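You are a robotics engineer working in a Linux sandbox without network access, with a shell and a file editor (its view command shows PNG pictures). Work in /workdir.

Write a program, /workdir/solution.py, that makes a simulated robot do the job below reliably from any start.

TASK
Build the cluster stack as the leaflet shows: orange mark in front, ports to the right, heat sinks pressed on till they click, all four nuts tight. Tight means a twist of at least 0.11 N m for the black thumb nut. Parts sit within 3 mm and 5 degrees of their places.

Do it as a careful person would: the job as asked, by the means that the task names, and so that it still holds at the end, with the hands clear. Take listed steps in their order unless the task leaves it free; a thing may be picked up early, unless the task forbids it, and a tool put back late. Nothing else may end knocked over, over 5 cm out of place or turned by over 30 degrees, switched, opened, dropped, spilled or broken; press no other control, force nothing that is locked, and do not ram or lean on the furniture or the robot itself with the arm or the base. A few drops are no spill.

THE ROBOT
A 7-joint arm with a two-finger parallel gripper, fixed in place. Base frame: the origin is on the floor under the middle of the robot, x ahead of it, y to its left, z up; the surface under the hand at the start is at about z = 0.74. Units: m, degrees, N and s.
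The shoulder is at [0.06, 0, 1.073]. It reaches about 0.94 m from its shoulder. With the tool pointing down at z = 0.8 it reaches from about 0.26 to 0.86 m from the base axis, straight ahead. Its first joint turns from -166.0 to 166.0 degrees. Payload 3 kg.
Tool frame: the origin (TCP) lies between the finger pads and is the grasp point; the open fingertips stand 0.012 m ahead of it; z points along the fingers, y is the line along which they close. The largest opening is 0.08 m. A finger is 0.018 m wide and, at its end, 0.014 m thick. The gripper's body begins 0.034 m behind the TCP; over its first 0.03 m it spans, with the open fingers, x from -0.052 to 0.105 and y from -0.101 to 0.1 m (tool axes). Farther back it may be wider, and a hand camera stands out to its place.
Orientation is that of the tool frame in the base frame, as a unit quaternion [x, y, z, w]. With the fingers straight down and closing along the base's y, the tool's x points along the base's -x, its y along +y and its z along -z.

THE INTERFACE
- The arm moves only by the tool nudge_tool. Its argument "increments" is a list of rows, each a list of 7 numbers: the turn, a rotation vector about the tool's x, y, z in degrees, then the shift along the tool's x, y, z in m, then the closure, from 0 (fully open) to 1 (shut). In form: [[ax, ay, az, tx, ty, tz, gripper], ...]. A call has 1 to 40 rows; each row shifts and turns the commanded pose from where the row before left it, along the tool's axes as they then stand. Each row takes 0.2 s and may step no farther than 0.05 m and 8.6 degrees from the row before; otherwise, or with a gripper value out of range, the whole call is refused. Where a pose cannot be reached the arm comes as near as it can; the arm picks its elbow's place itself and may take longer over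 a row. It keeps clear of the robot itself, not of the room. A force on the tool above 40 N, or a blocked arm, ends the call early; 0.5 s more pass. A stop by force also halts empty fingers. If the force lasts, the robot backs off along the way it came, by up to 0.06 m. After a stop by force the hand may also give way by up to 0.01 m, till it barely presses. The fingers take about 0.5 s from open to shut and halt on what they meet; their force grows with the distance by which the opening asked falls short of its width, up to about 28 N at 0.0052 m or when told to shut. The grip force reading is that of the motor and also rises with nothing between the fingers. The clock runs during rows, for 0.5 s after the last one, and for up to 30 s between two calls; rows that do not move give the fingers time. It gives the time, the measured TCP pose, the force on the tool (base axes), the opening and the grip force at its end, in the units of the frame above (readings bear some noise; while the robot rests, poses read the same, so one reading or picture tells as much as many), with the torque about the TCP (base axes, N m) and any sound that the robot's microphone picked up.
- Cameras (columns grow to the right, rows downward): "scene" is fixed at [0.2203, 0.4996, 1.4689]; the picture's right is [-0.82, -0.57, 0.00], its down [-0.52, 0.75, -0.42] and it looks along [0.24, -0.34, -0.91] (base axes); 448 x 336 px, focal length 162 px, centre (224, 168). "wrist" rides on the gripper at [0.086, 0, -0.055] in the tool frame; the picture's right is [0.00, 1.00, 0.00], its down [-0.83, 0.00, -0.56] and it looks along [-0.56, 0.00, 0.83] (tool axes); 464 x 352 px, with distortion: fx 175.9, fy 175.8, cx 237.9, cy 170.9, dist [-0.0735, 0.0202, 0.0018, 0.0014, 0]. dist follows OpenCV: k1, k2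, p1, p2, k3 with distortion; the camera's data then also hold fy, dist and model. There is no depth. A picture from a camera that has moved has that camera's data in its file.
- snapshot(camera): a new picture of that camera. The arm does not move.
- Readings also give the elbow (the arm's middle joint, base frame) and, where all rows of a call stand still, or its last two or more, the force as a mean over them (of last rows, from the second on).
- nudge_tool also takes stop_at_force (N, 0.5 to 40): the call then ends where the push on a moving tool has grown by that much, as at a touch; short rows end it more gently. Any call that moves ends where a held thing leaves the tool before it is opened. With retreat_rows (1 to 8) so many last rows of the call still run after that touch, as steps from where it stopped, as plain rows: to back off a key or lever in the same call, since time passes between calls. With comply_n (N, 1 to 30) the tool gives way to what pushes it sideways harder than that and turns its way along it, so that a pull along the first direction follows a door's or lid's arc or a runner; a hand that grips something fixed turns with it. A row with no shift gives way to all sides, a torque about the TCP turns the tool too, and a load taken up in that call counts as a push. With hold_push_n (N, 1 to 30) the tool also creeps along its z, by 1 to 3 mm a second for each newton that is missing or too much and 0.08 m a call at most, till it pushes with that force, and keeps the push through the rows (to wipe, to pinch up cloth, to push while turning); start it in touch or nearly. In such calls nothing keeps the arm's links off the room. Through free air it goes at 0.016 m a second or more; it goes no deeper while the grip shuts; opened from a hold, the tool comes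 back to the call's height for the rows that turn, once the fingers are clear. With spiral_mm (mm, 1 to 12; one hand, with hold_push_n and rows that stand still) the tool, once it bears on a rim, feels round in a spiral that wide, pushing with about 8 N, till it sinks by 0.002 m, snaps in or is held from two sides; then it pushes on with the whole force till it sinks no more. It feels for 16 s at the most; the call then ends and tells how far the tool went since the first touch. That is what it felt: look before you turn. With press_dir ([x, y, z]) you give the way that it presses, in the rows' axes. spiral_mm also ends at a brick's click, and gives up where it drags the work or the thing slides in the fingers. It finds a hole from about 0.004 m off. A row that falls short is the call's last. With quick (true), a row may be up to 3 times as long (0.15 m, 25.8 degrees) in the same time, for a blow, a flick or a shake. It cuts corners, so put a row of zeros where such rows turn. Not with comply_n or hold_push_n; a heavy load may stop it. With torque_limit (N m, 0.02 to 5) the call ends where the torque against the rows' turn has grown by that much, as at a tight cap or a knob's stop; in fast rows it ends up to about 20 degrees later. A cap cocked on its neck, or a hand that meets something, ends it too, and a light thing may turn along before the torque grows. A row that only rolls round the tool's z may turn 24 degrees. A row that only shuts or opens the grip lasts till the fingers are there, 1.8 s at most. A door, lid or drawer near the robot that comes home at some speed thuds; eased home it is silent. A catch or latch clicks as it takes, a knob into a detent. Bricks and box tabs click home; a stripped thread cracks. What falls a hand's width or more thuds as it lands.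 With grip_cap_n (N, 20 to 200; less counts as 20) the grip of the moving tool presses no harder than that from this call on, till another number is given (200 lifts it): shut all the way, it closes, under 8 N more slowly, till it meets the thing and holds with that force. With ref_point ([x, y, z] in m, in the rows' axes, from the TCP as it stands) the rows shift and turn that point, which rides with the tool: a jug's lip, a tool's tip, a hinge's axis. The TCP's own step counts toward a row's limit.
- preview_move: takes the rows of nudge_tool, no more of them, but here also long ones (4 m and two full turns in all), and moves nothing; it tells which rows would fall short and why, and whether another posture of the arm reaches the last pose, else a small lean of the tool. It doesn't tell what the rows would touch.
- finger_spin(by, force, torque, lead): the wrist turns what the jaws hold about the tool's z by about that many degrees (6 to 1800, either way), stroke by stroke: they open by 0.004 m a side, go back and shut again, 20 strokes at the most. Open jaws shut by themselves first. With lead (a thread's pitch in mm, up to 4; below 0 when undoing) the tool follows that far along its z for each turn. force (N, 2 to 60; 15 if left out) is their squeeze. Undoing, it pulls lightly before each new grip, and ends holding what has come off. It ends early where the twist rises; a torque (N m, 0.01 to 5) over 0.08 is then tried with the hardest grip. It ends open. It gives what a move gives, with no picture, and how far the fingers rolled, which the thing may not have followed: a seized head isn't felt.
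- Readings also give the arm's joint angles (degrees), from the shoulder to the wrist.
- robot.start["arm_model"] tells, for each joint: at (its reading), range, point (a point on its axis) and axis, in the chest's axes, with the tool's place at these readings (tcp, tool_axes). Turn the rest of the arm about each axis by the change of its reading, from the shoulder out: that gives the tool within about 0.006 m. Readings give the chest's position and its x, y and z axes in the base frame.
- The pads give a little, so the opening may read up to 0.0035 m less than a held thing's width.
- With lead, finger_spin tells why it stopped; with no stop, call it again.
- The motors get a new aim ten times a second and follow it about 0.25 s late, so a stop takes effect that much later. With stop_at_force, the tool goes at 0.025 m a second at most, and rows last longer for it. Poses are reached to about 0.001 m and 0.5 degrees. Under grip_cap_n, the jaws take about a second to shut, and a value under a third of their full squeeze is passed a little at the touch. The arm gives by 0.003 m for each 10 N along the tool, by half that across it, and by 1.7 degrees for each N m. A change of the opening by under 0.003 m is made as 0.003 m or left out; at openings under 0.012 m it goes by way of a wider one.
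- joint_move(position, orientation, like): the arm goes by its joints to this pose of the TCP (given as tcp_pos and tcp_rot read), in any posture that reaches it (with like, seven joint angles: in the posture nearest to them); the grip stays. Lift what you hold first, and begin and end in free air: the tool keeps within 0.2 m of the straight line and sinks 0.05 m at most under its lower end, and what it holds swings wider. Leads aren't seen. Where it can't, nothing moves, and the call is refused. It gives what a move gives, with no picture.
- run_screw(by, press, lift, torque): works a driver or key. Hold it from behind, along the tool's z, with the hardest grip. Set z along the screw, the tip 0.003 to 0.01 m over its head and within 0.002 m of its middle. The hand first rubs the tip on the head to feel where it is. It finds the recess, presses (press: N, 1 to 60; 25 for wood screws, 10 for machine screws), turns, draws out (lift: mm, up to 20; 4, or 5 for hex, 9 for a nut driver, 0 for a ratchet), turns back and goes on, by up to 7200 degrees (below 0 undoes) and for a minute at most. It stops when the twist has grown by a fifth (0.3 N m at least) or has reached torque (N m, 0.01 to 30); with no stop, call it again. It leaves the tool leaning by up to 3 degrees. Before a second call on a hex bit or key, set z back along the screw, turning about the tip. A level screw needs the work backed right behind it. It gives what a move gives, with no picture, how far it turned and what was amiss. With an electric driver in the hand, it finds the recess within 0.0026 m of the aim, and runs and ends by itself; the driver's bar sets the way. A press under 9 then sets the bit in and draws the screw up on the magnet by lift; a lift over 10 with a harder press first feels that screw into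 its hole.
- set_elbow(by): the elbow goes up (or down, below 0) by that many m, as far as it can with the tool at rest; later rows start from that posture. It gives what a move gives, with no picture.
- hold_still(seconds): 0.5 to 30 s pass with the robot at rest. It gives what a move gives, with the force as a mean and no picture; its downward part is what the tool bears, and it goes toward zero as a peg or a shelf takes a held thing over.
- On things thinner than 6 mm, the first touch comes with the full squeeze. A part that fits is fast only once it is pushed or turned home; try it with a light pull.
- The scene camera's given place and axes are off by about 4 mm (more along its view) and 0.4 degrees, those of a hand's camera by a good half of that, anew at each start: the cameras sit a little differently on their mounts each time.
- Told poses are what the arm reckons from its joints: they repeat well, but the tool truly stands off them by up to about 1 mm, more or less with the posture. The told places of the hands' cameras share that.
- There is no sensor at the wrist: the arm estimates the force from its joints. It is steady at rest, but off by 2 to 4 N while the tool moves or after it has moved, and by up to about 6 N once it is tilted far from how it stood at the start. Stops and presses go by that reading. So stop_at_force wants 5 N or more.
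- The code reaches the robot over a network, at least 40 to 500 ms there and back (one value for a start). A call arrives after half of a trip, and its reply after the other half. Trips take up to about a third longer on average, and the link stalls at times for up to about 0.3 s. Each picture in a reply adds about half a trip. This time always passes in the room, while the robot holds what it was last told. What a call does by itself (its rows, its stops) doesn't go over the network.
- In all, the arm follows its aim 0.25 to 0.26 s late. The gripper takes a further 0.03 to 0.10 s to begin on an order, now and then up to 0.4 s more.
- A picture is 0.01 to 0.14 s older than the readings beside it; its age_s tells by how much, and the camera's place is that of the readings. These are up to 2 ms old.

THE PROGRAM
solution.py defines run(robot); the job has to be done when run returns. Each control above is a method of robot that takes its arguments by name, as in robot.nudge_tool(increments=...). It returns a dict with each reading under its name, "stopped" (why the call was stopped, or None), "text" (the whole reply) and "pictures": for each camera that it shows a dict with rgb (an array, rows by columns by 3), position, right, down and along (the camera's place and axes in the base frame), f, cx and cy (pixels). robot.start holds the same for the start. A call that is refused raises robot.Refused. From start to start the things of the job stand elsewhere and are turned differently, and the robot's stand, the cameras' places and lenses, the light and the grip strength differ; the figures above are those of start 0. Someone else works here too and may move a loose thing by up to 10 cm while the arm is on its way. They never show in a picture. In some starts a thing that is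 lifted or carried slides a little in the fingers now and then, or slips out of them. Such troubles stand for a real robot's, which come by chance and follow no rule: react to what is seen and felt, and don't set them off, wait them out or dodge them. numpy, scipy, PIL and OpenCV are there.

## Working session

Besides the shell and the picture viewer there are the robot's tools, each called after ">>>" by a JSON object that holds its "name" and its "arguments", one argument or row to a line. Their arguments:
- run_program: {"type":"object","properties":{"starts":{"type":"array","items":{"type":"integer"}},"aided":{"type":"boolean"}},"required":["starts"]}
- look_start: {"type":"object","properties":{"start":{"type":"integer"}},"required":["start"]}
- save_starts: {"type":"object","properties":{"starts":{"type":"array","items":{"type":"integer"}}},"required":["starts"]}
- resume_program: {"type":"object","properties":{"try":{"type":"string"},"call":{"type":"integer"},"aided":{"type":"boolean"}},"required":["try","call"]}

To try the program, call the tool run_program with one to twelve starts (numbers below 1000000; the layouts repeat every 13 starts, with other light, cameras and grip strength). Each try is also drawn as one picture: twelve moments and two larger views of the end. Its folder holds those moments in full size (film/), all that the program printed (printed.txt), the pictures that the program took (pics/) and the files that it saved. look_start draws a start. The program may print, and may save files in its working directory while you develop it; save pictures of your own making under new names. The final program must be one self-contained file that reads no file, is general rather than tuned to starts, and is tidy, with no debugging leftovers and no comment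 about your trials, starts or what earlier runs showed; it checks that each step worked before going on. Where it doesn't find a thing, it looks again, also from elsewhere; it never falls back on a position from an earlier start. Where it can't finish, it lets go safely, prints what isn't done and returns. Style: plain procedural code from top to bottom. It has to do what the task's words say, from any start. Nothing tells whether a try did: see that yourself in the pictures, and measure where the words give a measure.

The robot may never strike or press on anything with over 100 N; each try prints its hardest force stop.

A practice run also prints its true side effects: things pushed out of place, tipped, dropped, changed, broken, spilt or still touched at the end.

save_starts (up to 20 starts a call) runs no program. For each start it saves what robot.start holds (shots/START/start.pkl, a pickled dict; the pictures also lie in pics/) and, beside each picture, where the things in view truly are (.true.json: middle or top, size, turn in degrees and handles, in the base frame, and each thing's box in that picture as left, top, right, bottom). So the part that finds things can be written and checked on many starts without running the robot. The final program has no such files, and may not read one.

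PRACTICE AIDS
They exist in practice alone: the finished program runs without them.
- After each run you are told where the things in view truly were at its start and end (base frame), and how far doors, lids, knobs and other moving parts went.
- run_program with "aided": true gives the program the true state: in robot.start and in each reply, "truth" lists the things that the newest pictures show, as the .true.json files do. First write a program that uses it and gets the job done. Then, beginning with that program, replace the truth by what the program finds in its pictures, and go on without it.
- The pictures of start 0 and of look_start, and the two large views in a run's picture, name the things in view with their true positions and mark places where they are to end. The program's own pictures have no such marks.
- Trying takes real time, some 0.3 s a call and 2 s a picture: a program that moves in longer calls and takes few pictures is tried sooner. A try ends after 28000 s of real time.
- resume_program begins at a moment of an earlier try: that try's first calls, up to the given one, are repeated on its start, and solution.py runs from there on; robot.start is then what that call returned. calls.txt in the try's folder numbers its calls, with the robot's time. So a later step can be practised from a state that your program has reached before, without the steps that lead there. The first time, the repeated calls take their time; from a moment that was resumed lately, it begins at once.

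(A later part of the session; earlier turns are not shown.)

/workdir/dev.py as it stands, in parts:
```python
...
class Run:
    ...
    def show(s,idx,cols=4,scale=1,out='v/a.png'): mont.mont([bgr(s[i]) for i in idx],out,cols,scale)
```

```bash
cd /workdir && cat src/e_find.py src/f_plan.py
```

```text
# ---------------------------------------------------------------- finding things by their colours

def ramp(value, low, high):
    return np.clip((value - low) / (high - low), 0, 1)


def white_balance(views):
    """The white body of the hand fills the foot of each picture."""
    white = np.median(np.vstack([view["rgb"][-35:-5].reshape(-1, 3) for view in views]), 0)
    S["gain"] = np.float32(np.clip(white.mean() / white, 0.85, 1.18))


def colours(view):
    """For each pixel, how well it goes with each of the named colours; last, whether the hand leaves it free."""
    if "colours" not in view:
        rgb = view["rgb"] * S["gain"]
        light = rgb.mean(-1)
        brown = light[np.abs((rgb[..., 0] - rgb[..., 2]) / (3 * light + 30) - 0.145) < 0.05]
        rgb *= np.clip(88 / np.percentile(np.append(brown, np.full(2000, 88)), 35), 0.7, 1.4)
        (r, g, b), light = np.moveaxis(rgb, -1, 0), rgb.mean(-1)
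        warm, leafy = (r - b) / (3 * light + 30), (g - (r + b) / 2) / (3 * light + 30)
        green, blue = ramp(leafy, 0.04, 0.11) * ramp(g - r, 0, 15), ramp(-warm, 0.07, 0.13) * ramp(b - g, 10, 25)
        plain = ramp(warm, 0.09, 0.04) * (1 - green) * (1 - blue)
        white = plain * ramp(light, 115, 165)
        black = np.maximum(ramp(light, 60, 38) * ramp(r - b, 24, 12), plain * ramp(light, 85, 55))
        orange = ramp(warm, 0.18, 0.25) * ramp(r, 140, 190)
        round_about = cv2.medianBlur(np.uint8(np.clip(light, 1, 255)), 101)
        pale = ramp(warm, 0.06, 0.11) * ramp(warm, 0.33, 0.27) * ramp(light / round_about, 1.1, 1.35)
        wood = ramp(warm, 0.04, 0.08) * ramp(warm, 0.3, 0.24) * ramp(leafy, -0.05, -0.03) * ramp(light, 185, 160)
        free = np.ones(light.shape, np.float32)
        for T, boxes in in_the_way(view):
            for corners in boxes:
                cv2.fillConvexPoly(free, cv2.convexHull(np.int32(project(view, carry(T, skin([corners], 15))))), 0)
        free[[0, -1]] = free[:, [0, -1]] = 0
        view["colours"] = np.float32(np.dstack([plain, black, white, orange, green, blue, pale, wood, free])
                                     * free[..., None])
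    return view["colours"]


def worth(view, points):
    """A view counts for more where it is near and looks steeply down."""
    way = eye(view)[:3, 3] - points
    return (100 * np.maximum(way[..., 2], 0) / np.sum(way * way, -1)) ** 2


def plan_view(views, middle, half, height, cell):
    """The colours on a level square as all views show them together, and the places of its cells."""
    steps = np.arange(-half, half + cell, cell)
    points = grid(middle[0] + steps, middle[1] + steps, [S["table"] + height])
    total = 0
    for view in views:
        ahead = (points - eye(view)[:3, 3]) @ eye(view)[:3, 2] > 20
        total = total + sample(colours(view), project(view, points)) * (worth(view, points) * ahead)[:, None]
    total = total.reshape(len(steps), len(steps), -1)
    return np.float32(total[..., :-1] / (total[..., -1:] + 1e-3)), points.reshape(len(steps), len(steps), 3)


def scan(views, kind, middle, half, height, cell, yaws, count):
    """The level poses at which the stencil of a kind of thing matches the plan view best."""
    stencil = MODELS[kind]["stencil"]
    stencil = stencil[stencil[:, 2] < 30]
    size = int(norm(stencil[:, :2]).max() / cell) + 1
    plan, points = plan_view(views, middle, half + size * cell, height, cell)
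    scores = np.zeros((len(yaws), *plan.shape[:2]), np.float32)
    for k, yaw in enumerate(yaws):
        cells = np.rint(carry(pose(yaw=yaw), stencil[:, :3])[:, :2] / cell).astype(int) + size
        for colour in np.unique(stencil[:, 3]):
            kernel = np.zeros((2 * size + 1, 2 * size + 1), np.float32)
            np.add.at(kernel, tuple(cells[stencil[:, 3] == colour].T), stencil[stencil[:, 3] == colour, 4])
            scores[k] += cv2.filter2D(plan[..., int(colour)], -1, kernel)
    scores, points = scores[:, size:-size, size:-size], points[size:-size, size:-size]
    best, found = scores.max(0), []
    while len(found) < count and best.max() > 0.15:
        i, j = np.unravel_index(best.argmax(), best.shape)
        found.append(pose([*points[i, j, :2], S["table"]], yaws[scores[:, i, j].argmax()]))
        best[norm(points - points[i, j]) < 0.8 * size * cell] = 0
    return found


def fit_colours(views, kind, T, free, blockers=(), rounds=8, tries=120):
    """Searches round T for the pose that shows the stencil best. Returns it and a score of up to 1."""
    stencil, free = MODELS[kind]["stencil"], np.array(free, float)
    points, colour, weight = stencil[:, :3], stencil[:, 3].astype(int), stencil[:, 4]
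    seen = [worth(view, carry(T, points)) * in_sight(view, carry(T, points), blockers) for view in views]
    chosen = np.argsort([-share @ np.abs(weight) for share in seen])[:5]
    total = sum(seen[k] for k in chosen)
    weight = weight * (total > 0)
    weight /= np.maximum(0.7, np.where(weight > 0, weight[weight > 0].sum(), -weight[weight < 0].sum()))
    dice, mean, spread = np.random.default_rng(0), np.zeros(6), free
    for _ in range(rounds):
        steps = np.vstack([mean, mean + spread * dice.standard_normal((tries, 6))])
        turns = Rotation.from_rotvec(steps[:, 3:], degrees=True).as_matrix() @ T[:3, :3]
        moved = points @ turns.transpose(0, 2, 1) + (T[:3, 3] + steps[:, :3])[:, None]
        scores = sum(sample(colours(views[k]), project(views[k], moved))[:, np.arange(len(points)), colour]
                     @ (weight * seen[k] / (total + 1e-9)) for k in chosen)
        elite = steps[np.argsort(-scores)[:tries // 8]]
        mean, spread = elite.mean(0), 0.7 * elite.std(0) + 0.3 * spread
    return nudged(T, mean), float(scores.max())


FLAT, SMALL = ("green", "blue", "cover"), ("sink", "nut", "spacer")
# For each kind: how many there are, the height and cell of its plan view, the turns to try, the least score.
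SOUGHT = {"leaflet": (1, 10, 5, range(0, 360, 4), 0.4), "tray": (1, 15, 5, range(0, 90, 5), 0.52),
          "base": (1, 12, 3, range(0, 360, 10), 0.4), "rest": (1, 6, 3, range(0, 180, 3), 0.35),
          "green": (1, 14, 3, range(0, 360, 20), 0.4), "blue": (1, 14, 3, range(0, 360, 20), 0.4),
          "cover": (1, 16, 3, range(0, 180, 10), 0.55), "sink": (2, SINK, 2, range(0, 90, 15), 0.4),
          "nut": (4, NUT, 2, [0], 0.4), "spacer": (8, SPACER, 2, [0], 0.4)}


def blockers_of(things, spare=0.0):
    return [(thing["pose"], MODELS[thing["kind"]]["boxes"] + [[-spare], [spare]]) for thing in things]


def best_views(views, at, count=4):
    return sorted(views, key=lambda view: -worth(view, at) * in_sight(view, [at])[0])[:count]


def fit_flat_part(views, kind, T, blockers):
    """Boards and the cover may lie aslant on other things. Returns the pose, colour score and edge support."""
    starts = [T @ pose((0, 0, 12), yaw) for yaw in range(0, 180 if kind == "cover" else 360, 45)]
    rough = sorted((fit_colours(views, kind, start, [8, 8, 8, 14, 14, 16], blockers, 6) for start in starts),
                   key=lambda fit: -fit[1])
    fits, near = [], best_views(views, T[:3, 3])
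    for T, _ in rough[:3]:
        T, score = fit_colours(views, kind, T, [3, 3, 4, 7, 7, 5], blockers, 10)
        T, support = fit_edges(near, MODELS[kind], T, [4, 4, 4, 6, 6, 4], blockers, (5, 4, 3, 2, 1.5))
        fits.append((T, score, support))
    return max(fits, key=lambda fit: fit[1] + fit[2])


def fit_small_part(views, kind, T, blockers):
    """The pins of a heat sink look alike, so it is also tried turned and a pin aside."""
    if kind != "sink":
        return fit_edges(views, MODELS[kind], T, [3, 3, 0, 0, 0, 0], blockers, (3, 2, 1.5))
    free = [2, 2, 0, 0, 0, 6]
    T = max((fit_edges(views, MODELS[kind], T @ pose(yaw=yaw), free, blockers, (2, 1.5, 1.5))
             for yaw in (0, -12, 12, -25, 25, 45)), key=lambda fit: fit[1])[0]
    T = max((T @ pose(4.86 * step) for step in grid((-1, 0, 1), (-1, 0, 1), [0])),
            key=lambda T: fit_edges(views, MODELS[kind], T, free, blockers, [1.5])[1]
            + colour_score(views, kind, T, blockers))
    return fit_edges(views, MODELS[kind], T, free, blockers, (1.5, 1.5))


def colour_score(views, kind, T, blockers):
    return fit_colours(views, kind, T, np.zeros(6), blockers, 1, 8)[1]


def is_taken(at, others):
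    """Whether this place lies behind the leaflet or inside one of the other things."""
    for thing in others:
        local = carry(inv(thing["pose"]), [at])
        if thing["kind"] == "leaflet" and local[0, 1] > 0 and abs(local[0, 0]) < 215 + local[0, 1]:
            return True
        if thing["kind"] != "tray" and gap_to(MODELS[thing["kind"]]["boxes"], local) < 3:
            return True
    return False


def wood_round(views, at):
    points = ring(*at[:2], S["table"], 32, 24)[:, :3]
    total = sum(sample(colours(view), project(view, points)) * worth(view, points)[:, None] for view in views)
    return total[:, WOOD].sum() / (total[:, -1].sum() + 1e-6)


def detect(views, kind, middle, half, others):
    """The things of a kind that the views show within a square, the clearest first."""
    count, height, cell, yaws, least = SOUGHT[kind]
    found = []
    for T in scan(views, kind, middle, half, height, cell, yaws, 2 * count + 4):
        at = T[:3, 3] + 8 * UP
        if is_taken(at, [thing for thing in others + found if kind in SMALL or thing["kind"] == "leaflet"]):
            continue
        near = blockers_of([thing for thing in others if norm(thing["pose"][:3, 3] - at) < 260], 1.5)
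        if kind in FLAT:
            T, score, support = fit_flat_part(views, kind, T, near)
        else:
            T, score = fit_colours(views, kind, T, [cell, cell, 0, 0, 0, yaws[1] if yaws[-1] else 0], near)
            support = 0.0
        if score < least:
            continue
        if kind in SMALL:
            T, support = fit_small_part(best_views(views, at), kind, T, near)
            if support < 0.55 or score + 2 * support < 1.85 or wood_round(views, at) < 0.2:
                continue
        found.append({"kind": kind, "pose": T, "score": score + support, "failures": 0})
        if count == 1 and score > 0.75:
            break
    return sorted(found, key=lambda thing: -thing["score"])


# ---------------------------------------------------------------- planning grasps

# Ways to grip a part: the point that comes between the pads, how far ahead of the TCP it may lie, the turns of the
# hand, the part's width there, and what that way costs.
PORTS = (37.5, 0, PCB + 9)
BOARD_GRIPS = [(PORTS, (7.5, 9, 11), (90, 270), 21, 0), (PORTS, (7.5, 9, 11), (0, 180), 30, 3),
               *(((x, 0, 0.8), (7, 10), (0, 180), 58, 8) for x in (-35, -10, 15))]
GRIPS = {"green": BOARD_GRIPS, "blue": BOARD_GRIPS,
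         "cover": [((x, 0, 2), (6.5, 9, 10.9), (0, 180), 58, abs(x) / 8) for x in (0, -14, 14, -28, 28)],
         "sink": [((0, 0, 12.3), (8.7,), (0, 90, 180, 270), 27, 0)],
         "spacer": [((0, 0, 17.5), (7.5,), range(0, 360, 10), 12, 0)],
         "nut": [((0, 0, 7), (8, 10.5, 12.5), range(0, 360, 10), 18, 0)]}
LOOKS_ALIKE = {"green": [0], "blue": [0], "cover": [0, 180], "sink": [0, 90, 180, 270],
               "spacer": range(0, 360, 10), "nut": range(0, 360, 10)}
LET_GO_ABOVE = {"green": 0, "blue": 0, "cover": 0, "sink": 0, "spacer": 5, "nut": 0}


def grasps_of(kind):
    """Each grasp has the tool's pose on the part and the part's pose in the hand once the fingers have shut."""
    rolls = (0, -7, 7, -13, 13) if kind in FLAT else [0]
    skews = (0, -12, 12, -22, 22) if kind == "cover" else [0]
    for point, leads, yaws, width, cost in GRIPS[kind]:
        for lead, yaw, pitch, roll, skew in itertools.product(leads, yaws, range(-56, 57, 8), rolls, skews):
            thin = width > 50
            lead -= thin * width / 2 * abs(np.sin(np.radians(roll)))
            hand = pose(turn=(0, pitch, 0)) @ pose((0, 0, -lead))
            rolled = pose(turn=(roll, 0, 0)) @ hand
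            spread = width / np.cos(np.radians(skew)) + 18 * abs(np.tan(np.radians(skew))) + 0.15 * abs(roll)
            yield {"tool": pose(point, yaw + skew) @ FINGERS_DOWN @ rolled,
                   "grip": inv(pose(point, yaw) @ FINGERS_DOWN @ (rolled if thin else hand)),
                   "width": width, "opening": min(spread + 9, 80), "pitch": pitch, "square": roll == skew == 0,
                   "cost": cost + abs(lead - leads[0]) / 4 + (abs(pitch) + 2 * abs(roll) + abs(skew)) / 8}


def wrist_cost(tool):
    return abs(tool_angles(tool)[0] - bearing(tool[:3, 3]) - 25) / 90 + max(0, 20 - reach_left(tool)) / 5


def approach_gap(tool, opening, points):
    return min(clearance(tool @ pose((0, 0, -back)), opening, points) for back in (0, 10, 20, 32))


def placement(kind, grip, width, seat):
    """The tool's pose that has the held part on its seat with the most room for the hand, or None."""
    points, best, most = hull_of(everything()), None, -99
    points = points[norm(points - S["base"]["pose"][:3, 3]) < 330]
    for yaw in LOOKS_ALIKE[kind]:
        tool = S["base"]["pose"] @ seat @ pose((0, 0, LET_GO_ABOVE[kind]), yaw) @ inv(grip)
        if reach_left(tool) > 3:
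            gap = clearance(tool, width + 6, points)
            if gap > 0.7 and 2 * min(gap, 5) - wrist_cost(tool) > most:
                best, most = tool, 2 * min(gap, 5) - wrist_cost(tool)
    return best


def plan_grasp(thing, seat):
    """The best clear grasp; if it can, one from which the part can go straight onto its seat."""
    kind, T = thing["kind"], thing["pose"]
    points = hull_of(everything(but=thing))
    points, own, options = points[norm(points - T[:3, 3]) < 330], hull_of([thing]), []
    for grasp in grasps_of(kind):
        tool = T @ grasp["tool"]
        if tilt_of(tool) < 58 and reach_left(tool) > 2 and over_table(tool, grasp["opening"]) > 0.8:
            options.append(dict(grasp, tool=tool, cost=grasp["cost"] + wrist_cost(tool) + tilt_of(tool) / 20))
    best, least, fits = None, 99, {}
    for grasp in sorted(options, key=lambda grasp: grasp["cost"]):
        if grasp["cost"] > least:
            break
        gap = approach_gap(grasp["tool"], grasp["opening"], points)
        if gap < 1.2 or clearance(grasp["tool"], grasp["opening"], own) < 1:
            continue
        grasp["direct"] = seat is not None and grasp["square"] and abs(grasp["pitch"]) <= (0 if kind == "nut" else 16)
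        if grasp["direct"]:
            key = grasp["pitch"] if kind in SMALL else grasp["grip"].tobytes()
            if key not in fits:
                fits[key] = placement(kind, grasp["grip"], grasp["width"], seat) is not None
            grasp["direct"] = fits[key]
        cost = grasp["cost"] + 2 * max(0, 5 - gap) + 7 * (not grasp["direct"])
        if cost < least:
            best, least = dict(grasp, gap=gap), cost
    return best


def on_desk(at, margin):
    """Whether a place lies among the things that were seen standing on the desk."""
    return cv2.pointPolygonTest(S["desk"], (float(at[0]), float(at[1])), True) > margin


def plan_set_down(avoid):
    """The tool's pose that lays the held part down as level as it can, on a free spot within easy reach."""
    held, here = S["held"], S["tool"][:3, 3]
    hull = MODELS[held["kind"]]["hull"]
    points, size = np.vstack([hull_of(everything()), avoid]), norm(hull[:, :2]).max()
    spots = grid(np.arange(-300, 900, 15), np.arange(-800, 800, 15), [S["table"]])
    spots = spots[[abs(norm(spot[:2] - SHOULDER[:2]) - 570) < 150 and on_desk(spot, 5) for spot in spots]]
    free = cKDTree(points[:, :2]).query(spots[:, :2])[0] - size
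    from_stack = norm(spots - S["base"]["pose"][:3, 3])
    cost = norm(spots - here) / 60 + np.maximum(0, 40 - free) / 3 + np.maximum(0, 200 - from_stack) / 12
    for spot in spots[free > 6][np.argsort(cost[free > 6])][:60]:
        options = []
        for yaw, share in itertools.product(range(0, 360, 20), (1, 0.75, 0.5, 0.25, 0)):
            tool = pose(spot, yaw) @ inv(held["grip"])
            heading, lean = tool_angles(tool)
            tool = tool_pose(tool[:3, 3], heading, share * lean)
            lowest = carry(tool @ held["grip"], hull)[:, 2].min() - S["table"]
            tool = shifted(tool, -min(lowest, over_table(tool, held["width"] + 9) - 1) * UP)
            part = tool @ held["grip"]
            if reach_left(tool) > 10 and tilt_of(part) < (35 if held["kind"] in FLAT else 14):
                options.append((part[2, 3] + wrist_cost(tool) + max(0, 60 - reach_left(tool)) / 20, tool))
        for _, tool in sorted(options, key=lambda option: option[0])[:8]:
            if approach_gap(tool, held["width"] + 9, points) > 8:
                return tool
    raise Mishap("there is no free spot on the desk")
```

```bash
cd /workdir && cat src/g_map.py
```

```text
# ---------------------------------------------------------------- keeping the map true

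def at_bearing(angle, radius, z):
    return np.array([SHOULDER[0] + radius * np.cos(np.radians(angle)), radius * np.sin(np.radians(angle)), z])


def middle_of(thing):
    hull = MODELS[thing["kind"]]["hull"]
    return carry(thing["pose"], [0, 0, hull[:, 2].max() / 2])


def calibrate(base):
    """Pictures of the base from all sides tell where it stands and how the camera sits on the hand."""
    S["base"], S["lens_shift"], views = base, np.eye(4), []
    target, points = base["pose"][:3, 3] + 30 * UP, hull_of(everything())
    for turn, tip in ((-80, 0), (0, 0), (0, -28), (0, 15), (80, -25), (80, 0), (160, 0)):
        yaw = bearing(target) + turn
        T = tool_pose((0, 0, 0), yaw, pose(yaw=yaw)[:3, 1] * -tip)
        poses = (shifted(T, target - carry(T @ S["mount"], [0, 0, distance])) for distance in (175, 190, 220))
        T = next((T for T in poses if reach_left(T) > 5 and room(T, points) > 22), None)
        if T is not None:
            go(T)
            views.append(look())
    T, _ = fit_edges(views, MODELS["base"], base["pose"], [5, 5, 5, 0, 0, 5], (), (10, 8, 6, 4, 3, 2, 2, 1.5), True)
    T[2, 3] -= np.clip(T[2, 3] - S["table"], -2, 2)
    T, support = fit_edges(views, MODELS["base"], T, [5, 5, 0, 0, 0, 5], (), (3, 2, 1.5, 1.5), True)
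    if len(views) < 4 or support < 0.75:
        S["base"], S["lens_shift"] = None, np.eye(4)
        return False
    base["pose"], S["table"] = T, T[2, 3]
    return True


def find_base():
    for angles in ((-35, 0, 35, 70), (55, 20, -15), (-70, -35, 0, 35, 70, 105)):
        views = []
        for angle in angles:
            go(tool_pose(at_bearing(angle, 460, 1040), angle))
            views.append(look())
        white_balance(views)
        S["loose"] = detect(views, "leaflet", (400, 0), 800, [])[:1]
        S["loose"] += detect(views, "tray", (400, 0), 800, S["loose"])[:1]
        for base in detect(views, "base", (300, 0), 750, S["loose"])[:2]:
            if calibrate(base):
                return
    raise Mishap("the base was not found")


def refresh(views, kinds, middle, half):
    """Brings the map up to date for some kinds of things within a square."""
    for kind in kinds:
        old = [thing for thing in S["loose"] if thing["kind"] == kind]
        S["loose"] = [thing for thing in S["loose"] if thing["kind"] != kind]
        left = SOUGHT[kind][0] - sum(thing["kind"] == kind for thing in [*stack_things(), S["held"] or S["base"]])
        others = everything()
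        new = detect(views, kind, middle, half, others)[:left + (kind in SMALL)] if left else []
        for thing in old:
            at = middle_of(thing)
            same = [other for other in new if norm(middle_of(other) - at) < (14 if kind in SMALL else 1e9)]
            for other in same:
                other["failures"] = thing["failures"]
            blockers = blockers_of(others, 1.5)
            in_view = sum(in_sight(view, [at + 12 * UP], blockers)[0] for view in views) >= min(2, len(views))
            gone = np.abs(at[:2] - middle[:2]).max() < half and in_view
            if not same and not (gone and colour_score(views, kind, thing["pose"], blockers) < 0.55):
                new.append(thing)
        S["loose"] += new


def survey(span):
    """Looks over the desk to either side of the base and maps what lies there."""
    middle, views = bearing(S["base"]["pose"][:3, 3]), []
    for radius, way in ((450, 1), (610, -1), (770, 1)):
        for aside in way * np.linspace(-span, span, round(span / 85) + 1):
            T = viewpoint(at_bearing(middle + np.degrees(aside / max(radius, 600)), radius, S["table"]), 30, 0, 190)
            if T is not None:
                go(T)
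                views.append(look())
    centre = at_bearing(middle, 640, S["table"])
    track_stack(best_views(views, S["base"]["pose"][:3, 3] + 12 * UP))
    mapped = [thing["kind"] for thing in S["loose"]]
    refresh(views, [*FLAT, *([] if "rest" in mapped else ["rest"]), *SMALL], centre, span + 150)
    if S["desk"] is None:
        sure = hull_of([thing for thing in everything() if thing["kind"] not in SMALL or thing["score"] > 1.6])
        S["desk"] = cv2.convexHull(np.float32(sure[sure[:, 2] < S["table"] + 30, :2]))


def fit_stack(views):
    base = S["base"]
    blockers = blockers_of([thing for thing in everything(but=base) if thing["kind"] not in ("leaflet", "tray")], 1)
    return fit_edges(views, MODELS["base"], base["pose"], [3, 3, 0.3, 0, 0, 3], blockers, (6, 4, 3, 2, 1.5))


def track_stack(views):
    """Measures the base again. Returns False if it is not where it was; then the map has the best new guess."""
    T, support = fit_stack(views)
    if support > 0.62:
        S["base"]["pose"] = T
        return True
    for guess in detect(views, "base", S["base"]["pose"][:3, 3], 160, [])[:1]:
        S["base"]["pose"] = guess["pose"]
    return False


def sight_stack():
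    for height in (95, 170, 95, 240, 95):
        views = look_round(S["base"]["pose"][:3, 3] + 25 * UP, 45, height)
        if track_stack(views) and height < 100:
            return views
    raise Mishap("the base is not to be seen")


def track_grip(views, free):
    """Measures how the held part lies in the hand; free is along the tool's axes. Returns how far it had moved."""
    held = S["held"]
    kind, grip = held["kind"], FINGERS_DOWN @ held["grip"]
    views = [make_view_in_hand(view) for view in views]
    T, support = fit_edges(views, MODELS[kind], grip, free)
    if support < 0.75:
        starts = [nudged(grip, np.array([x, 0, -z, 0, pitch, 0]))
                  for x, z, pitch in grid((0, -3, 3), (0, 3, 6), (0, -10, 10))]
        if kind in FLAT:
            starts = [*starts[::4], fit_colours(views[-1:], kind, grip, [5, 3, 5, 8, 10, 8], (), 12)[0]]
        loose = [2, 0.5, 2, 0, 6, 0] if kind in SMALL else [3, 3, 3, 6, 6, 6]
        other, better = max((fit_edges(views, MODELS[kind], start, loose) for start in starts), key=lambda fit: fit[1])
        if better > max(support + 0.15, 0.7):
            T, support = other, better
    held["support"] = support
    if support < 0.5:
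        return 0.0
    hull = MODELS[kind]["hull"]
    held["grip"] = inv(FINGERS_DOWN) @ T
    return norm(carry(T, hull) - carry(grip, hull)).max()


def make_view_in_hand(view):
    """The same picture as if the hand hung at the origin."""
    view = dict(view, told=FINGERS_DOWN @ inv(view["tool"]) @ view["told"], tool=FINGERS_DOWN, held=[])
    view.pop("colours", None)
    return view


def locate(thing):
    """Looks closely at a part and at what lies round it. Returns the part as it is now."""
    kind, at = thing["kind"], middle_of(thing)
    views = look_round(at, *((40, 90) if kind in FLAT else (14, 70)))
    if norm(at - S["base"]["pose"][:3, 3]) < 200:
        T, support = fit_stack(views)
        if support > 0.7:
            S["base"]["pose"] = T
    refresh(views, [kind] * (kind in FLAT) + list(SMALL), at, 110)
    near = [other for other in S["loose"] if other["kind"] == kind and norm(middle_of(other) - at) < 30]
    need(near, "it is not where it was")
    thing = min(near, key=lambda other: norm(middle_of(other) - at))
    free = [2, 2, 2, 3, 3, 3] if kind in FLAT else [2, 2, 0.7, 0, 0, 3 * (kind == "sink")]
    T, support = fit_edges(views, MODELS[kind], thing["pose"], free, blockers_of(everything(but=thing)), (3, 2, 1.5))
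    thing["failures"] += 1
    if support < 0.68 and thing["failures"] > 1:
        S["loose"] = [other for other in S["loose"] if other is not thing]
    need(support >= 0.68, "it does not show clearly")
    thing["pose"] = T
    return thing
```

```bash
cd /workdir && cat src/h_job.py devrun.py dev.py
```

```text
# ---------------------------------------------------------------- picking up and laying down

SLIDES = {"green": [1, 1, 1, 2, 3, 2], "blue": [1, 1, 1, 2, 3, 2], "cover": [1, 1, 1, 2, 3, 2],
          "sink": [0.7, 0.5, 1.5, 0, 2, 1], "spacer": [0.4, 0.5, 2, 0, 1, 0], "nut": [0.4, 0.5, 2, 0, 1, 0]}


def hover(tool, opening, within):
    """Stands ready 30 mm short of a pose. Returns the picture from there."""
    ready = tool @ pose((0, 0, -30))
    set_fingers(opening)
    go(ready)
    return settle(ready, within, 4)


def close_in(tool):
    left = push(tool[:3, 2] * ((tool[:3, 3] - S["tool"][:3, 3]) @ tool[:3, 2]), 2.5)
    if left > 2.5:
        left = push(left * tool[:3, 2], 1.5, 9)
    need(left <= 2.5, "something is in the way of the fingers")


def withdraw(distance=30):
    move(S["aim"] @ pose((0, 0, -distance)), step=6)


def let_go():
    held, S["held"] = S["held"], None
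    set_fingers(min(80, held["width"] + 6.5))
    thing = {"kind": held["kind"], "pose": S["tool"] @ held["grip"], "failures": 0, "score": 2}
    withdraw()
    return thing


def take(thing, grasp):
    kind, tool = thing["kind"], grasp["tool"]
    view = hover(tool, grasp["opening"], 0.6)
    blockers = blockers_of(everything(but=thing))
    T, support = fit_edges([view], MODELS[kind], thing["pose"], [2, 2, 0, 0, 0, 2 * (kind in FLAT)], blockers)
    shows = in_sight(view, [middle_of(thing) + 12 * UP], blockers)[0]
    need(not shows or (support > 0.45 and norm(T[:3, 3] - thing["pose"][:3, 3]) < 2.5), "it has been moved")
    close_in(tool)
    look()
    off = (inv(S["tool"]) @ tool)[:3, 3]
    set_fingers(0)
    need(abs(S["opening"] + 1 - grasp["width"]) < 3, "the fingers did not close on it")
    S["loose"] = [other for other in S["loose"] if other is not thing]
    S["held"] = {"kind": kind, "grip": shifted(grasp["grip"], off * (1, 0, 1)), "width": grasp["width"]}
    need(move(shifted(S["aim"], 30 * UP), step=5), "it does not come up")
    track_grip([look()], SLIDES[kind])


def put_aside(avoid=np.zeros((0, 3))):
    tool = plan_set_down(avoid)
    go(shifted(tool, 25 * UP))
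    track_grip([look()], SLIDES[S["held"]["kind"]])
    push((tool[2, 3] - S["tool"][2, 3] - 1) * UP, 2)
    thing = let_go()
    thing["pose"] = pose([*thing["pose"][:2, 3], S["table"]], yaw_of(thing["pose"]))
    S["loose"].append(thing)


def fetch(kind, seat):
    """Picks up a part of this kind. One that can't go onto its seat from that grasp is laid down nearer first."""
    for _ in range(4):
        things = [thing for thing in S["loose"] if thing["kind"] == kind]
        for span in (330, 520):
            if not things:
                survey(span)
                things = [thing for thing in S["loose"] if thing["kind"] == kind]
        need(things, "none is to be seen")
        thing = locate(min(things, key=lambda thing: 300 * thing["failures"] - 400 * min(thing["score"], 1.6)
                           + norm(middle_of(thing) - S["base"]["pose"][:3, 3]) + norm(middle_of(thing) - SHOULDER)))
        grasp = plan_grasp(thing, seat)
        need(grasp, "the hand can't get at it")
        take(thing, grasp)
        if grasp["direct"]:
            return
        put_aside(hull_of([thing]))
    raise Mishap("no grasp leads to its seat")


def make_room(steps):
    """Parts that the growing stack would shut in are laid aside while the hand still gets at them."""
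    built = S["stack"]
    for thing in list(S["loose"]):
        if thing["kind"] in GRIPS and norm(middle_of(thing) - S["base"]["pose"][:3, 3]) < 170:
            S["stack"] = steps[:max(k for k, (kind, _) in enumerate(steps) if kind == thing["kind"])]
            grasp = plan_grasp(thing, None)
            S["stack"] = built
            if (grasp is None or grasp["gap"] < 3.5) and plan_grasp(thing, None):
                thing = locate(thing)
                grasp = plan_grasp(thing, None)
                need(grasp, "the hand can't get at it")
                take(thing, grasp)
                put_aside(hull_of([thing]))
                return make_room(steps)


# ---------------------------------------------------------------- mounting the parts

def lower_onto(seat):
    """Takes the held part down its rods to the seat; a nut or a heat sink as far as it goes by itself."""
    held = S["held"]
    kind = held["kind"]
    entry = 12 if kind == "sink" else ROD_TIP + 4 - seat[2, 3] - LET_GO_ABOVE[kind]
    short = {"nut": 5.5, "sink": 4}.get(kind, 2)
    asides = [(0, 0, 0), (0, 0, 0), *ring(0, 0, 0, 1.2, 5)[[0, 2, 4, 1, 3], :3]]
    misses, measured = 0, False
    for _ in range(14):
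        if not measured:
            track_grip(sight_stack(), SLIDES[kind])
        final = placement(kind, held["grip"], held["width"], seat)
        need(final is not None, "it lies badly in the hand")
        above = shifted(final, entry * UP + asides[misses])
        if norm(above[:3, 3] - S["tool"][:3, 3]) > 8 or norm(turn_of(inv(above) @ S["tool"])) > 3:
            go(shifted(above, 10 * UP))
        need(move(above, step=5), "the arm was stopped")
        view = settle(above, 0.3)
        T, support = fit_stack([view])
        measured = support > 0.45 and norm(T[:2, 3] - S["base"]["pose"][:2, 3]) < 1.5
        if not measured or track_grip([view], SLIDES[kind]) > 1.2:
            continue
        left = push((final[2, 3] - S["tool"][2, 3]) * UP, 1.5)
        for force in (9, 12):
            if short < left < entry - 8:
                left = push(-left * UP, 1, force)
        if left <= short:
            return
        need(left > entry - 8 or kind != "spacer" or left > 30, "its seat is taken")
        if kind in ("spacer", "nut") and left > entry - 8:
            feel_grip()
        move(shifted(S["aim"], (above[2, 3] + 6 - S["tool"][2, 3]) * UP), step=4)
        misses += 1
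        measured = misses not in (1, 4)
        need(misses < len(asides), "it does not go on")
    raise Mishap("it does not stay still")


def feel_grip():
    """A part that stands on a rod's tip tells how deep it hangs in the fingers."""
    held, view = S["held"], look()
    error = S["base"]["pose"][2, 3] + ROD_TIP - 0.7 - (S["tool"] @ held["grip"])[2, 3]
    if 0.8 < abs(error) < 6:
        held["grip"] = inv(S["tool"]) @ shifted(S["tool"] @ held["grip"], error * UP)
        track_grip([view], [3, 0.5, 0.2, 0, 2, 0])


def press(most):
    """Presses harder step by step till it clicks, and eases off again."""
    start = S["aim"]
    for _ in range(24):
        if "snap" in S["heard"] or S["reply"]["ft_force"][2] > most:
            break
        if not follow([shifted(S["aim"], -1.3 * UP)], rest=2):
            break
    move(shifted(start, -1.5 * UP), step=3)
    return "snap" in S["heard"]


def press_on_top(at, most):
    """Presses a place on the stack with the shut fingertips."""
    points = hull_of(everything())
    tools = [tool_pose(at + 12 * UP, yaw_of(S["base"]["pose"]) + yaw) for yaw in range(0, 360, 30)]
    tool = max(tools, key=lambda T: min(clearance(shifted(T, 3 * UP), 0, points), 3) - wrist_cost(T))
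    hover(tool, 0, 0.6)
    push(-34 * UP, 1.5)
    clicked = press(most)
    withdraw()
    return clicked


def measure_seated(kind, seat):
    """Where the part last put on is, as seen from its seat; None if it does not show there."""
    S["stack"] = S["stack"] + [(kind, seat)]
    try:
        views = sight_stack()
    finally:
        S["stack"] = S["stack"][:-1]
    place, blockers = S["base"]["pose"] @ seat, blockers_of(everything())
    free = [2, 2, 3, *([3, 3, 3] if kind in FLAT else [0, 0, 4 * (kind == "sink")])]
    fits = [fit_edges(views, MODELS[kind], shifted(place, rise * UP), free, blockers) for rise in (0, 4, 9)]
    T, support = max(fits, key=lambda fit: fit[1])
    S["support"] = support
    return inv(place) @ T if support > 0.5 else None


def mount_sink(seat):
    S["heard"] = ""
    lower_onto(seat)
    clicked = press(26)
    thing = let_go()
    off = measure_seated("sink", seat)
    if off is not None:
        thing["pose"] = S["base"]["pose"] @ seat @ off
    if not clicked:
        S["loose"].append(thing)
        if off is not None and norm(off[:2, 3]) < 1.5 and press_on_top(carry(thing["pose"], SINK * UP), 33):
            S["loose"].pop()
            return
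    need(clicked, "it did not click")


def mount_on_rods(kind, seat):
    lower_onto(seat)
    let_go()
    off = measure_seated(kind, seat)
    if kind in FLAT and off is not None and (off[2, 3] > 1.5 or tilt_of(off) > 2):
        press_on_top(carry(S["base"]["pose"] @ seat @ off, CHIP if kind != "cover" else COVER * UP), 10)
        off = measure_seated(kind, seat)
    need(off is not None and norm(off[:3, 3]) < 2.5, "it is not on its seat")


def spin():
    """Runs the nut between the fingers down. Returns whether it came up tight."""
    for _ in range(3):
        reply = note(S["robot"].finger_spin(by=1800, lead=0.7, torque=0.15, force=15))
        S["aim"], S["closure"] = S["tool"], 1 - S["opening"] / 80
        if reply["stopped"]:
            break
    withdraw()
    turn = -45 - S["reply"]["joint angles"][6]
    follow([S["aim"] @ pose(yaw=turn * share) for share in np.linspace(0, 1, int(abs(turn) / 15) + 2)])
    return "twist" in str(reply["stopped"])


def mount_nut(seat):
    lower_onto(seat)
    S["held"] = None
    spin()
    need(measure_seated("nut", seat) is not None, "it is not on its rod")


def tighten(seat):
    """Turns a nut with the hardest grip till the twist shows that it is tight."""
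    for _ in range(4):
        off = measure_seated("nut", seat)
        need(off is not None, "a nut is missing")
        at = carry(S["base"]["pose"] @ seat, (off[2, 3] + 15) * UP)
        tool = tool_pose(at, bearing(at) + 50)
        hover(tool, 27, 0.35)
        close_in(tool)
        set_fingers(0)
        need(abs(S["opening"] - 17) < 3, "the fingers did not close on the nut")
        tight = not follow([S["aim"] @ pose(yaw=1.5 * k) for k in range(1, 41)], torque_limit=0.16)
        if tight and off[2, 3] < 1:
            set_fingers(27)
            withdraw()
            return
        spin()
    raise Mishap("a nut does not come up tight")


def turn_to_front():
    """Takes the stack by its cover and turns it on the desk till the orange mark faces the robot."""
    for _ in range(5):
        sight_stack()
        B, points = S["base"]["pose"], hull_of(S["loose"])
        low = cKDTree(points[points[:, 2] < B[2, 3] + ROD_TIP, :2])
        places = sorted(grid(range(-70, 71, 5), range(-70, 71, 5), [0]), key=norm)
        slide = next((way for way in places if low.query((B[:3, 3] + way)[:2])[0] > 85), None)
        need(slide is not None, "there is no room to turn the stack")
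        turn = wrap(bearing(B[:3, 3] + slide) - 90 - yaw_of(B))
        if abs(turn) < 3:
            return
        tools = [B @ pose((0, 0, STANDOFF + 2 * (PCB + SPACER) + 8), yaw) @ FINGERS_DOWN for yaw in (0, 180)]
        tool = min((T for T in tools if reach_left(T) > 3),
                   key=lambda T: abs(tool_angles(T)[0] - bearing(T[:3, 3]) + turn - 45))
        heading = tool_angles(tool)[0] - bearing(tool[:3, 3])
        turn = np.clip(heading + turn, -90, 180) - heading
        hover(tool, 68, 0.6)
        close_in(tool)
        set_fingers(0)
        need(abs(S["opening"] - 57.3) < 3, "the fingers did not close on the cover")
        grip, slid = inv(S["tool"]) @ B, shifted(S["aim"], slide)
        follow(line(S["aim"], slid, 4) + line(slid, nudged(slid, np.array([0, 0, 0, 0, 0, turn])), 4, 4))
        set_fingers(68)
        S["base"]["pose"] = pose([*(S["tool"] @ grip)[:2, 3], B[2, 3]], yaw_of(S["tool"] @ grip))
        withdraw()
    raise Mishap("the stack does not turn")


def install(kind, seat):
    if not S["held"]:
        fetch(kind, seat)
    if kind == "sink":
        mount_sink(seat)
    elif kind == "nut":
        mount_nut(seat)
    else:
        mount_on_rods(kind, seat)
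    S["stack"] = S["stack"] + [(kind, seat)]


def recover():
    """After a mishap: gets the hand empty and clear, and looks where a lost part has gone."""
    if not S["held"] and S["closure"] == 1:
        set_fingers(min(80, max(S["opening"], 12) + 7))
    withdraw()
    if S["held"]:
        move(shifted(S["aim"], 30 * UP), step=6)
        put_aside()
    if S["lost"] is not None:
        at, S["lost"] = np.array([*S["lost"][:2], S["table"]]), None
        refresh(look_round(at, 50, 150), FLAT + SMALL, at, 160)


def keep_trying(name, tries, step, *arguments):
    """Does a step, and after a mishap does it again. Returns whether it worked."""
    for attempt in range(tries + 1):
        try:
            if attempt:
                recover()
            if attempt < tries:
                step(*arguments)
                return True
        except (Mishap, S["robot"].Refused) as mishap:
            print(f"{name}: {mishap}")
    return False


def leaflet_steps():
    steps, z = [], STANDOFF
    for board in ("green", "blue"):
        steps += [(board, pose((0, 0, z))), ("sink", pose((*CHIP[:2], z + 2)))]
        steps += [("spacer", pose((x, y, z + PCB))) for x, y in RODS]
        z += PCB + SPACER
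    return steps + [("cover", pose((0, 0, z)))] + [("nut", pose((x, y, z + COVER))) for x, y in RODS[[0, 2, 1, 3]]]


def build():
    """Returns what is left undone."""
    steps = leaflet_steps()
    if not (keep_trying("base", 2, find_base) and keep_trying("survey", 3, survey, 330)):
        return ["the whole stack"]
    for number, (kind, seat) in enumerate(steps):
        if number < 3:
            keep_trying("making room", 3, make_room, steps)
        if not keep_trying(kind, 10, install, kind, seat):
            return [kind for kind, _ in steps[number:]]
    undone = [] if keep_trying("turning", 3, turn_to_front) else ["orange mark in front"]
    return undone + ["tight nut" for _, seat in steps[-4:] if not keep_trying("tightening", 3, tighten, seat)]


def run(robot):
    S.update(robot=robot, closure=0.0, heard="", mounts=[], lens_shift=np.eye(4), table=740.0, desk=None,
             base=None, stack=[], loose=[], held=None, lost=None)
    note(robot.start)
    S["aim"] = S["tool"]
    look()
    undone = build()
    if S["held"]:
        keep_trying("letting go", 2, put_aside)
    move(shifted(S["aim"], max(0, S["table"] + 220 - S["aim"][2, 3]) * UP))
    print("Not done: " + ", ".join(undone) if undone else "The stack is built and its nuts are tight.")


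# ---- dev logging (not part of the final program)
import pickle,time,traceback
np.set_printoptions(precision=1,suppress=True,linewidth=200)
LOG=[]; DEV={'tag':[],'calls':0,'t0':time.time(),'log':open('log.txt','w')}
def dlog(*a): print('%4d %4.0f'%(DEV['calls'],S['reply']['t']),'  '*len(DEV['tag']),*a,file=DEV['log'],flush=True)
class Spy:
    def __init__(s,r): s.r=r; s.start=r.start; s.Refused=r.Refused
    def __getattr__(s,k):
        f=getattr(s.r,k)
        def g(**kw):
            DEV['calls']+=1; r=f(**kw)
            if k=='snapshot': DEV['truth']=r.get('truth')
            elif r.get('stopped') or 'heard' in r or 'out of reach' in r['text'] or k!='nudge_tool':
                dlog('!',k,str(r.get('stopped'))[:70],r.get('heard',''),'REACH' if 'out of reach' in r['text'] else '','F',r['ft_force'],'w',r['width'],'at',np.array(r['tcp_pos'])*1000,r.get('fingers rolled',''),'q7',r['joint angles'][6])
            return r
        return g
_look=look
def look():
    v=_look()
    LOG.append(dict({k:x for k,x in v.items() if k!='colours'},rgb=cv2.imencode('.jpg',np.uint8(v['rgb']),[cv2.IMWRITE_JPEG_QUALITY,98,cv2.IMWRITE_JPEG_SAMPLING_FACTOR,cv2.IMWRITE_JPEG_SAMPLING_FACTOR_444])[1],tag='/'.join(DEV['tag']),call=DEV['calls'],lens=S['lens_shift'],truth=DEV.get('truth'),state=state()))
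    v['n']=len(LOG)-1
    return v
def state(): return pickle.dumps({k:S.get(k) for k in('lens_shift','mount','table','desk','base','stack','loose','held','lost','gain','closure','aim')})
def sT(T): return 'None' if T is None else '%s y%.1f t%.1f'%(T[:3,3],yaw_of(T),tilt_of(T))
def show(x):
    if isinstance(x,np.ndarray) and x.shape==(4,4): return sT(x)
    if isinstance(x,dict) and 'pose' in x: return '%s %s s%.2f'%(x['kind'],sT(x['pose']),x.get('score',0))
    if isinstance(x,dict) and 'grip' in x: return 'grasp w%d p%d tilt%.0f gap%.1f reach%.0f %s'%(x['width'],x['pitch'],tilt_of(x['tool']),x['gap'],reach_left(x['tool']),'direct' if x['direct'] else 'ASIDE')
    if isinstance(x,tuple): return ' '.join(map(show,x))
    if isinstance(x,(float,np.floating)): return '%.2f'%x
    if isinstance(x,list): return '[%d]'%len(x)
    return str(x)
def spy(name,before=None,after=None):
    f=globals()[name]
    def g(*a,**k):
        if before: dlog(name,'v%d'%len(LOG),before(*a))
        DEV['tag'].append(name)
        try: r=f(*a,**k)
        except Mishap as e:
            if not getattr(e,'said',0): dlog('MISHAP',e,'v%d'%len(LOG)); e.said=1
            raise
        finally: DEV['tag'].pop()
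        if after: dlog(name,'->',after(r,*a))
        return r
    globals()[name]=g
R=lambda r,*a:show(r)
def mapline(*a): return ' '.join('%s(%.0f,%.0f|%.1f)'%(t['kind'][:3],*t['pose'][:2,3],t['score']) for t in S['loose'])
spy('calibrate',None,lambda r,b:'%s %s lens %s %s'%(r,show(b),S['lens_shift'][:3,3],turn_of(S['lens_shift'])))
spy('survey',show,mapline); spy('locate',None,R); spy('plan_grasp',None,R); spy('take'); spy('put_aside',lambda *a:'')
spy('install',lambda k,s:'%s %s real %.0f'%(k,s[:3,3],time.time()-DEV['t0'])); spy('fit_stack',None,lambda r,v:'v%d n%d %s %.2f'%(v[-1]['n'],len(v),sT(inv(S['base']['pose'])@r[0]),r[1]))
spy('track_grip',None,lambda r,v,f:'v%d moved %.2f sup %.2f %s pitch %.1f'%(v[-1]['n'],r,S['held']['support'],S['held']['grip'][:3,3],np.degrees(np.arcsin(S['held']['grip'][0,2]))))
spy('lower_onto'); spy('measure_seated',None,lambda r,*a:'%s %.2f'%(sT(r),S['support'])); spy('press',None,lambda r,m:'%s'%r); spy('press_on_top',lambda *a:''); spy('spin',None,R); spy('tighten',show); spy('turn_to_front',lambda:'')
spy('recover',lambda:'',mapline); spy('feel_grip',lambda:''); spy('make_room')
_run=run
def run(robot):
    try: _run(Spy(robot))
    except Exception: DEV['log'].write(traceback.format_exc()); print(traceback.format_exc()[-600:])
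    finally:
        pickle.dump(LOG,open('views.pkl','wb')); dlog('end real %.0f cpu %.0f'%(time.time()-DEV['t0'],time.process_time()))
import pickle,glob,mont,time
exec(''.join(open(f).read() for f in sorted(glob.glob('/workdir/src/[a-y]_*.py'))))
np.set_printoptions(precision=2,suppress=True,linewidth=200)
def oldview(p):
    t=p['tcp']; T=np.eye(4); T[:3,:3]=Rotation.from_quat(t['tcp_rot']).as_matrix(); T[:3,3]=1000*np.array(t['tcp_pos'])
    v=make_view(p,T,t['width']*1000); v['truth']=p.get('truth'); v['tag']=p.get('tag'); return v
def draw(view,items,s=3,blockers=(),crop=None):
    im=cv2.resize(np.uint8(255*(view['rgb'][:,:,::-1]/255)**0.8),None,fx=s,fy=s,interpolation=cv2.INTER_CUBIC)
    allp=[]
    for model,T in items:
        rows,px,n=probes(view,model,T,blockers)
        if not len(rows): continue
        off,cl=find_edges(view,rows,px,n,2); allp.append(px)
        for p,o,c in zip(px,off,cl):
            cv2.circle(im,tuple(np.int32(((p+.5)*s-.5)*16)),20,(0,255,255) if c>.3 and abs(o)<.8 else (0,0,255),-1,cv2.LINE_AA,4)
    if crop and allp:
        c=np.vstack(allp); c=((c.min(0)+c.max(0))/2+.5)*s
        im=cv2.getRectSubPix(im,(crop,crop),(float(round(c[0]))-.5,float(round(c[1]))-.5))
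    return im
def lensinfo(): return np.r_[S['lens_shift'][:3,3],turn_of(S['lens_shift'])]
def load(run):
    d=glob.glob('/workdir/runs/%03d_*'%run)[0] if isinstance(run,int) else run
    V=pickle.load(open(d+'/views.pkl','rb'))
    for v in V: v['rgb']=np.float32(v['rgb'] if v['rgb'].ndim==3 else cv2.imdecode(v['rgb'],1)); v.setdefault('held',[])
    S['lens_shift']=V[-1]['lens']; return V
def resid(views,model,T,blockers=()):
    o=[];c=[]
    for v in views:
        rows,px,n=probes(v,model,T,blockers)
        if len(rows): a,b=find_edges(v,rows,px,n,1.5); o.append(a); c.append(b*rows[:,13])
    o=np.concatenate(o);c=np.concatenate(c); return np.sqrt(np.sum(c*np.minimum(o*o,.5))/c.sum()),np.sum(c*o)/c.sum()
def ortho(v,T,z,w,h,s=8):
    g=grid(np.arange(h/2,-h/2,-1/s),np.arange(-w/2,w/2,1/s))[:,::-1]
    px=project(v,carry(T,np.c_[g,np.full(len(g),z)]))
    im=sample(v['rgb'],px,cv2.INTER_CUBIC).reshape(int(h*s),int(w*s),3)
    return np.uint8(255*(np.clip(im[:,:,::-1],0,255)/255)**.8).copy()
def survey_data(L):
    d=glob.glob('/workdir/runs/02[12]_start%d'%(13+L))[0]; V=load(d); tr,B=pickle.load(open(d+'/truth.pkl','rb')); return V,tr,B
def bgr(v): return np.uint8(v['rgb'][:,:,::-1])
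NAMES={'base':'cluster base','green':'green node board','blue':'blue node board','cover':'vented cover','spacer':'white spacer','sink':'clip-on heat sink','nut':'black thumb nut'}
def truths(L):
    import maps
    V,tr,B=survey_data(L); out=[]
    for t in tr+maps.things(L):
        if not any(u['name']==t['name'] and norm(np.array(u['centre'])-t['centre'])<.006 for u in out): out.append(t)
    return out
def tposes(tr,kind):
    return [pose([t['centre'][0]*1000,t['centre'][1]*1000,t['foot_top_z'][0]*1000],t['yaw']) for t in tr if t['name']==NAMES.get(kind,kind)]
def mosaic(V,mid,half,z,cell):
    st=np.arange(half,-half,-cell); g=grid(mid[0]+st,mid[1]+st,[z]); A=0;W=1e-9
    for v in V:
        px=project(v,g); w=(worth(v,g)*sample(colours(v),px)[:,-1]*((g-eye(v)[:3,3])@eye(v)[:3,2]>20))[:,None]**2
        A=A+sample(v['rgb'],px)*w; W=W+w
    return np.uint8((A/W).reshape(len(st),len(st),3)[:,:,::-1]).copy()
def drawmap(V,things,mid,half=450,cell=2,z=750):
    im=mosaic(V,mid,half,z,cell)
    for t in things:
        h=carry(t['pose'],MODELS[t['kind']]['hull']); h=h[h[:,2]<790]
        c=cv2.convexHull(np.int32(np.c_[mid[1]+half-h[:,1],mid[0]+half-h[:,0]]/cell)); cv2.polylines(im,[c],True,(255,0,255),1)
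    return im

class Run:
    def __init__(s,n,start=None):
        s.d=sorted(glob.glob('/workdir/runs/%03d_start%s'%(n,'*' if start is None else start)))[0]; s.V=pickle.load(open(s.d+'/views.pkl','rb'))
    def __getitem__(s,i):
        if isinstance(i,slice): return [s[k] for k in range(*i.indices(len(s.V)))]
        v=dict(s.V[i]); v['rgb']=np.float32(cv2.imdecode(v['rgb'],1)); v['n']=i; return v
    def state(s,i): S.update(pickle.loads(s.V[i]['state']))
    def show(s,idx,cols=4,scale=1,out='v/a.png'): mont.mont([bgr(s[i]) for i in idx],out,cols,scale)
```

```bash
cd /workdir && cat > t1.py <<'E'
from dev import *
r=Run(23); print(len(r.V),[ (i,v['tag']) for i,v in enumerate(r.V)][:16])
r.show(range(0,12),4,0.9)
E
python3 t1.py; cat mont.py
```

```text
27 [(0, ''), (1, ''), (2, ''), (3, ''), (4, ''), (5, ''), (6, ''), (7, ''), (8, ''), (9, ''), (10, ''), (11, ''), (12, ''), (13, ''), (14, ''), (15, '')]
import sys, cv2, numpy as np
def mont(files, out, cols, s=1.0):
    ims=[cv2.imread(f) if isinstance(f,str) else f for f in files]
    ims=[cv2.resize(i,None,fx=s,fy=s,interpolation=cv2.INTER_CUBIC) for i in ims]
    h=max(i.shape[0] for i in ims); w=max(i.shape[1] for i in ims)
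    rows=(len(ims)+cols-1)//cols
    M=np.zeros((rows*h,cols*w,3),np.uint8)
    for k,i in enumerate(ims):
        r,c=divmod(k,cols); M[r*h:r*h+i.shape[0],c*w:c*w+i.shape[1]]=i
        cv2.putText(M,str(k),(c*w+3,r*h+14),0,0.5,(0,255,255),1)
    cv2.imwrite(out,M)
if __name__=='__main__':
    mont(sys.argv[4:],sys.argv[1],int(sys.argv[2]),float(sys.argv[3]))
```

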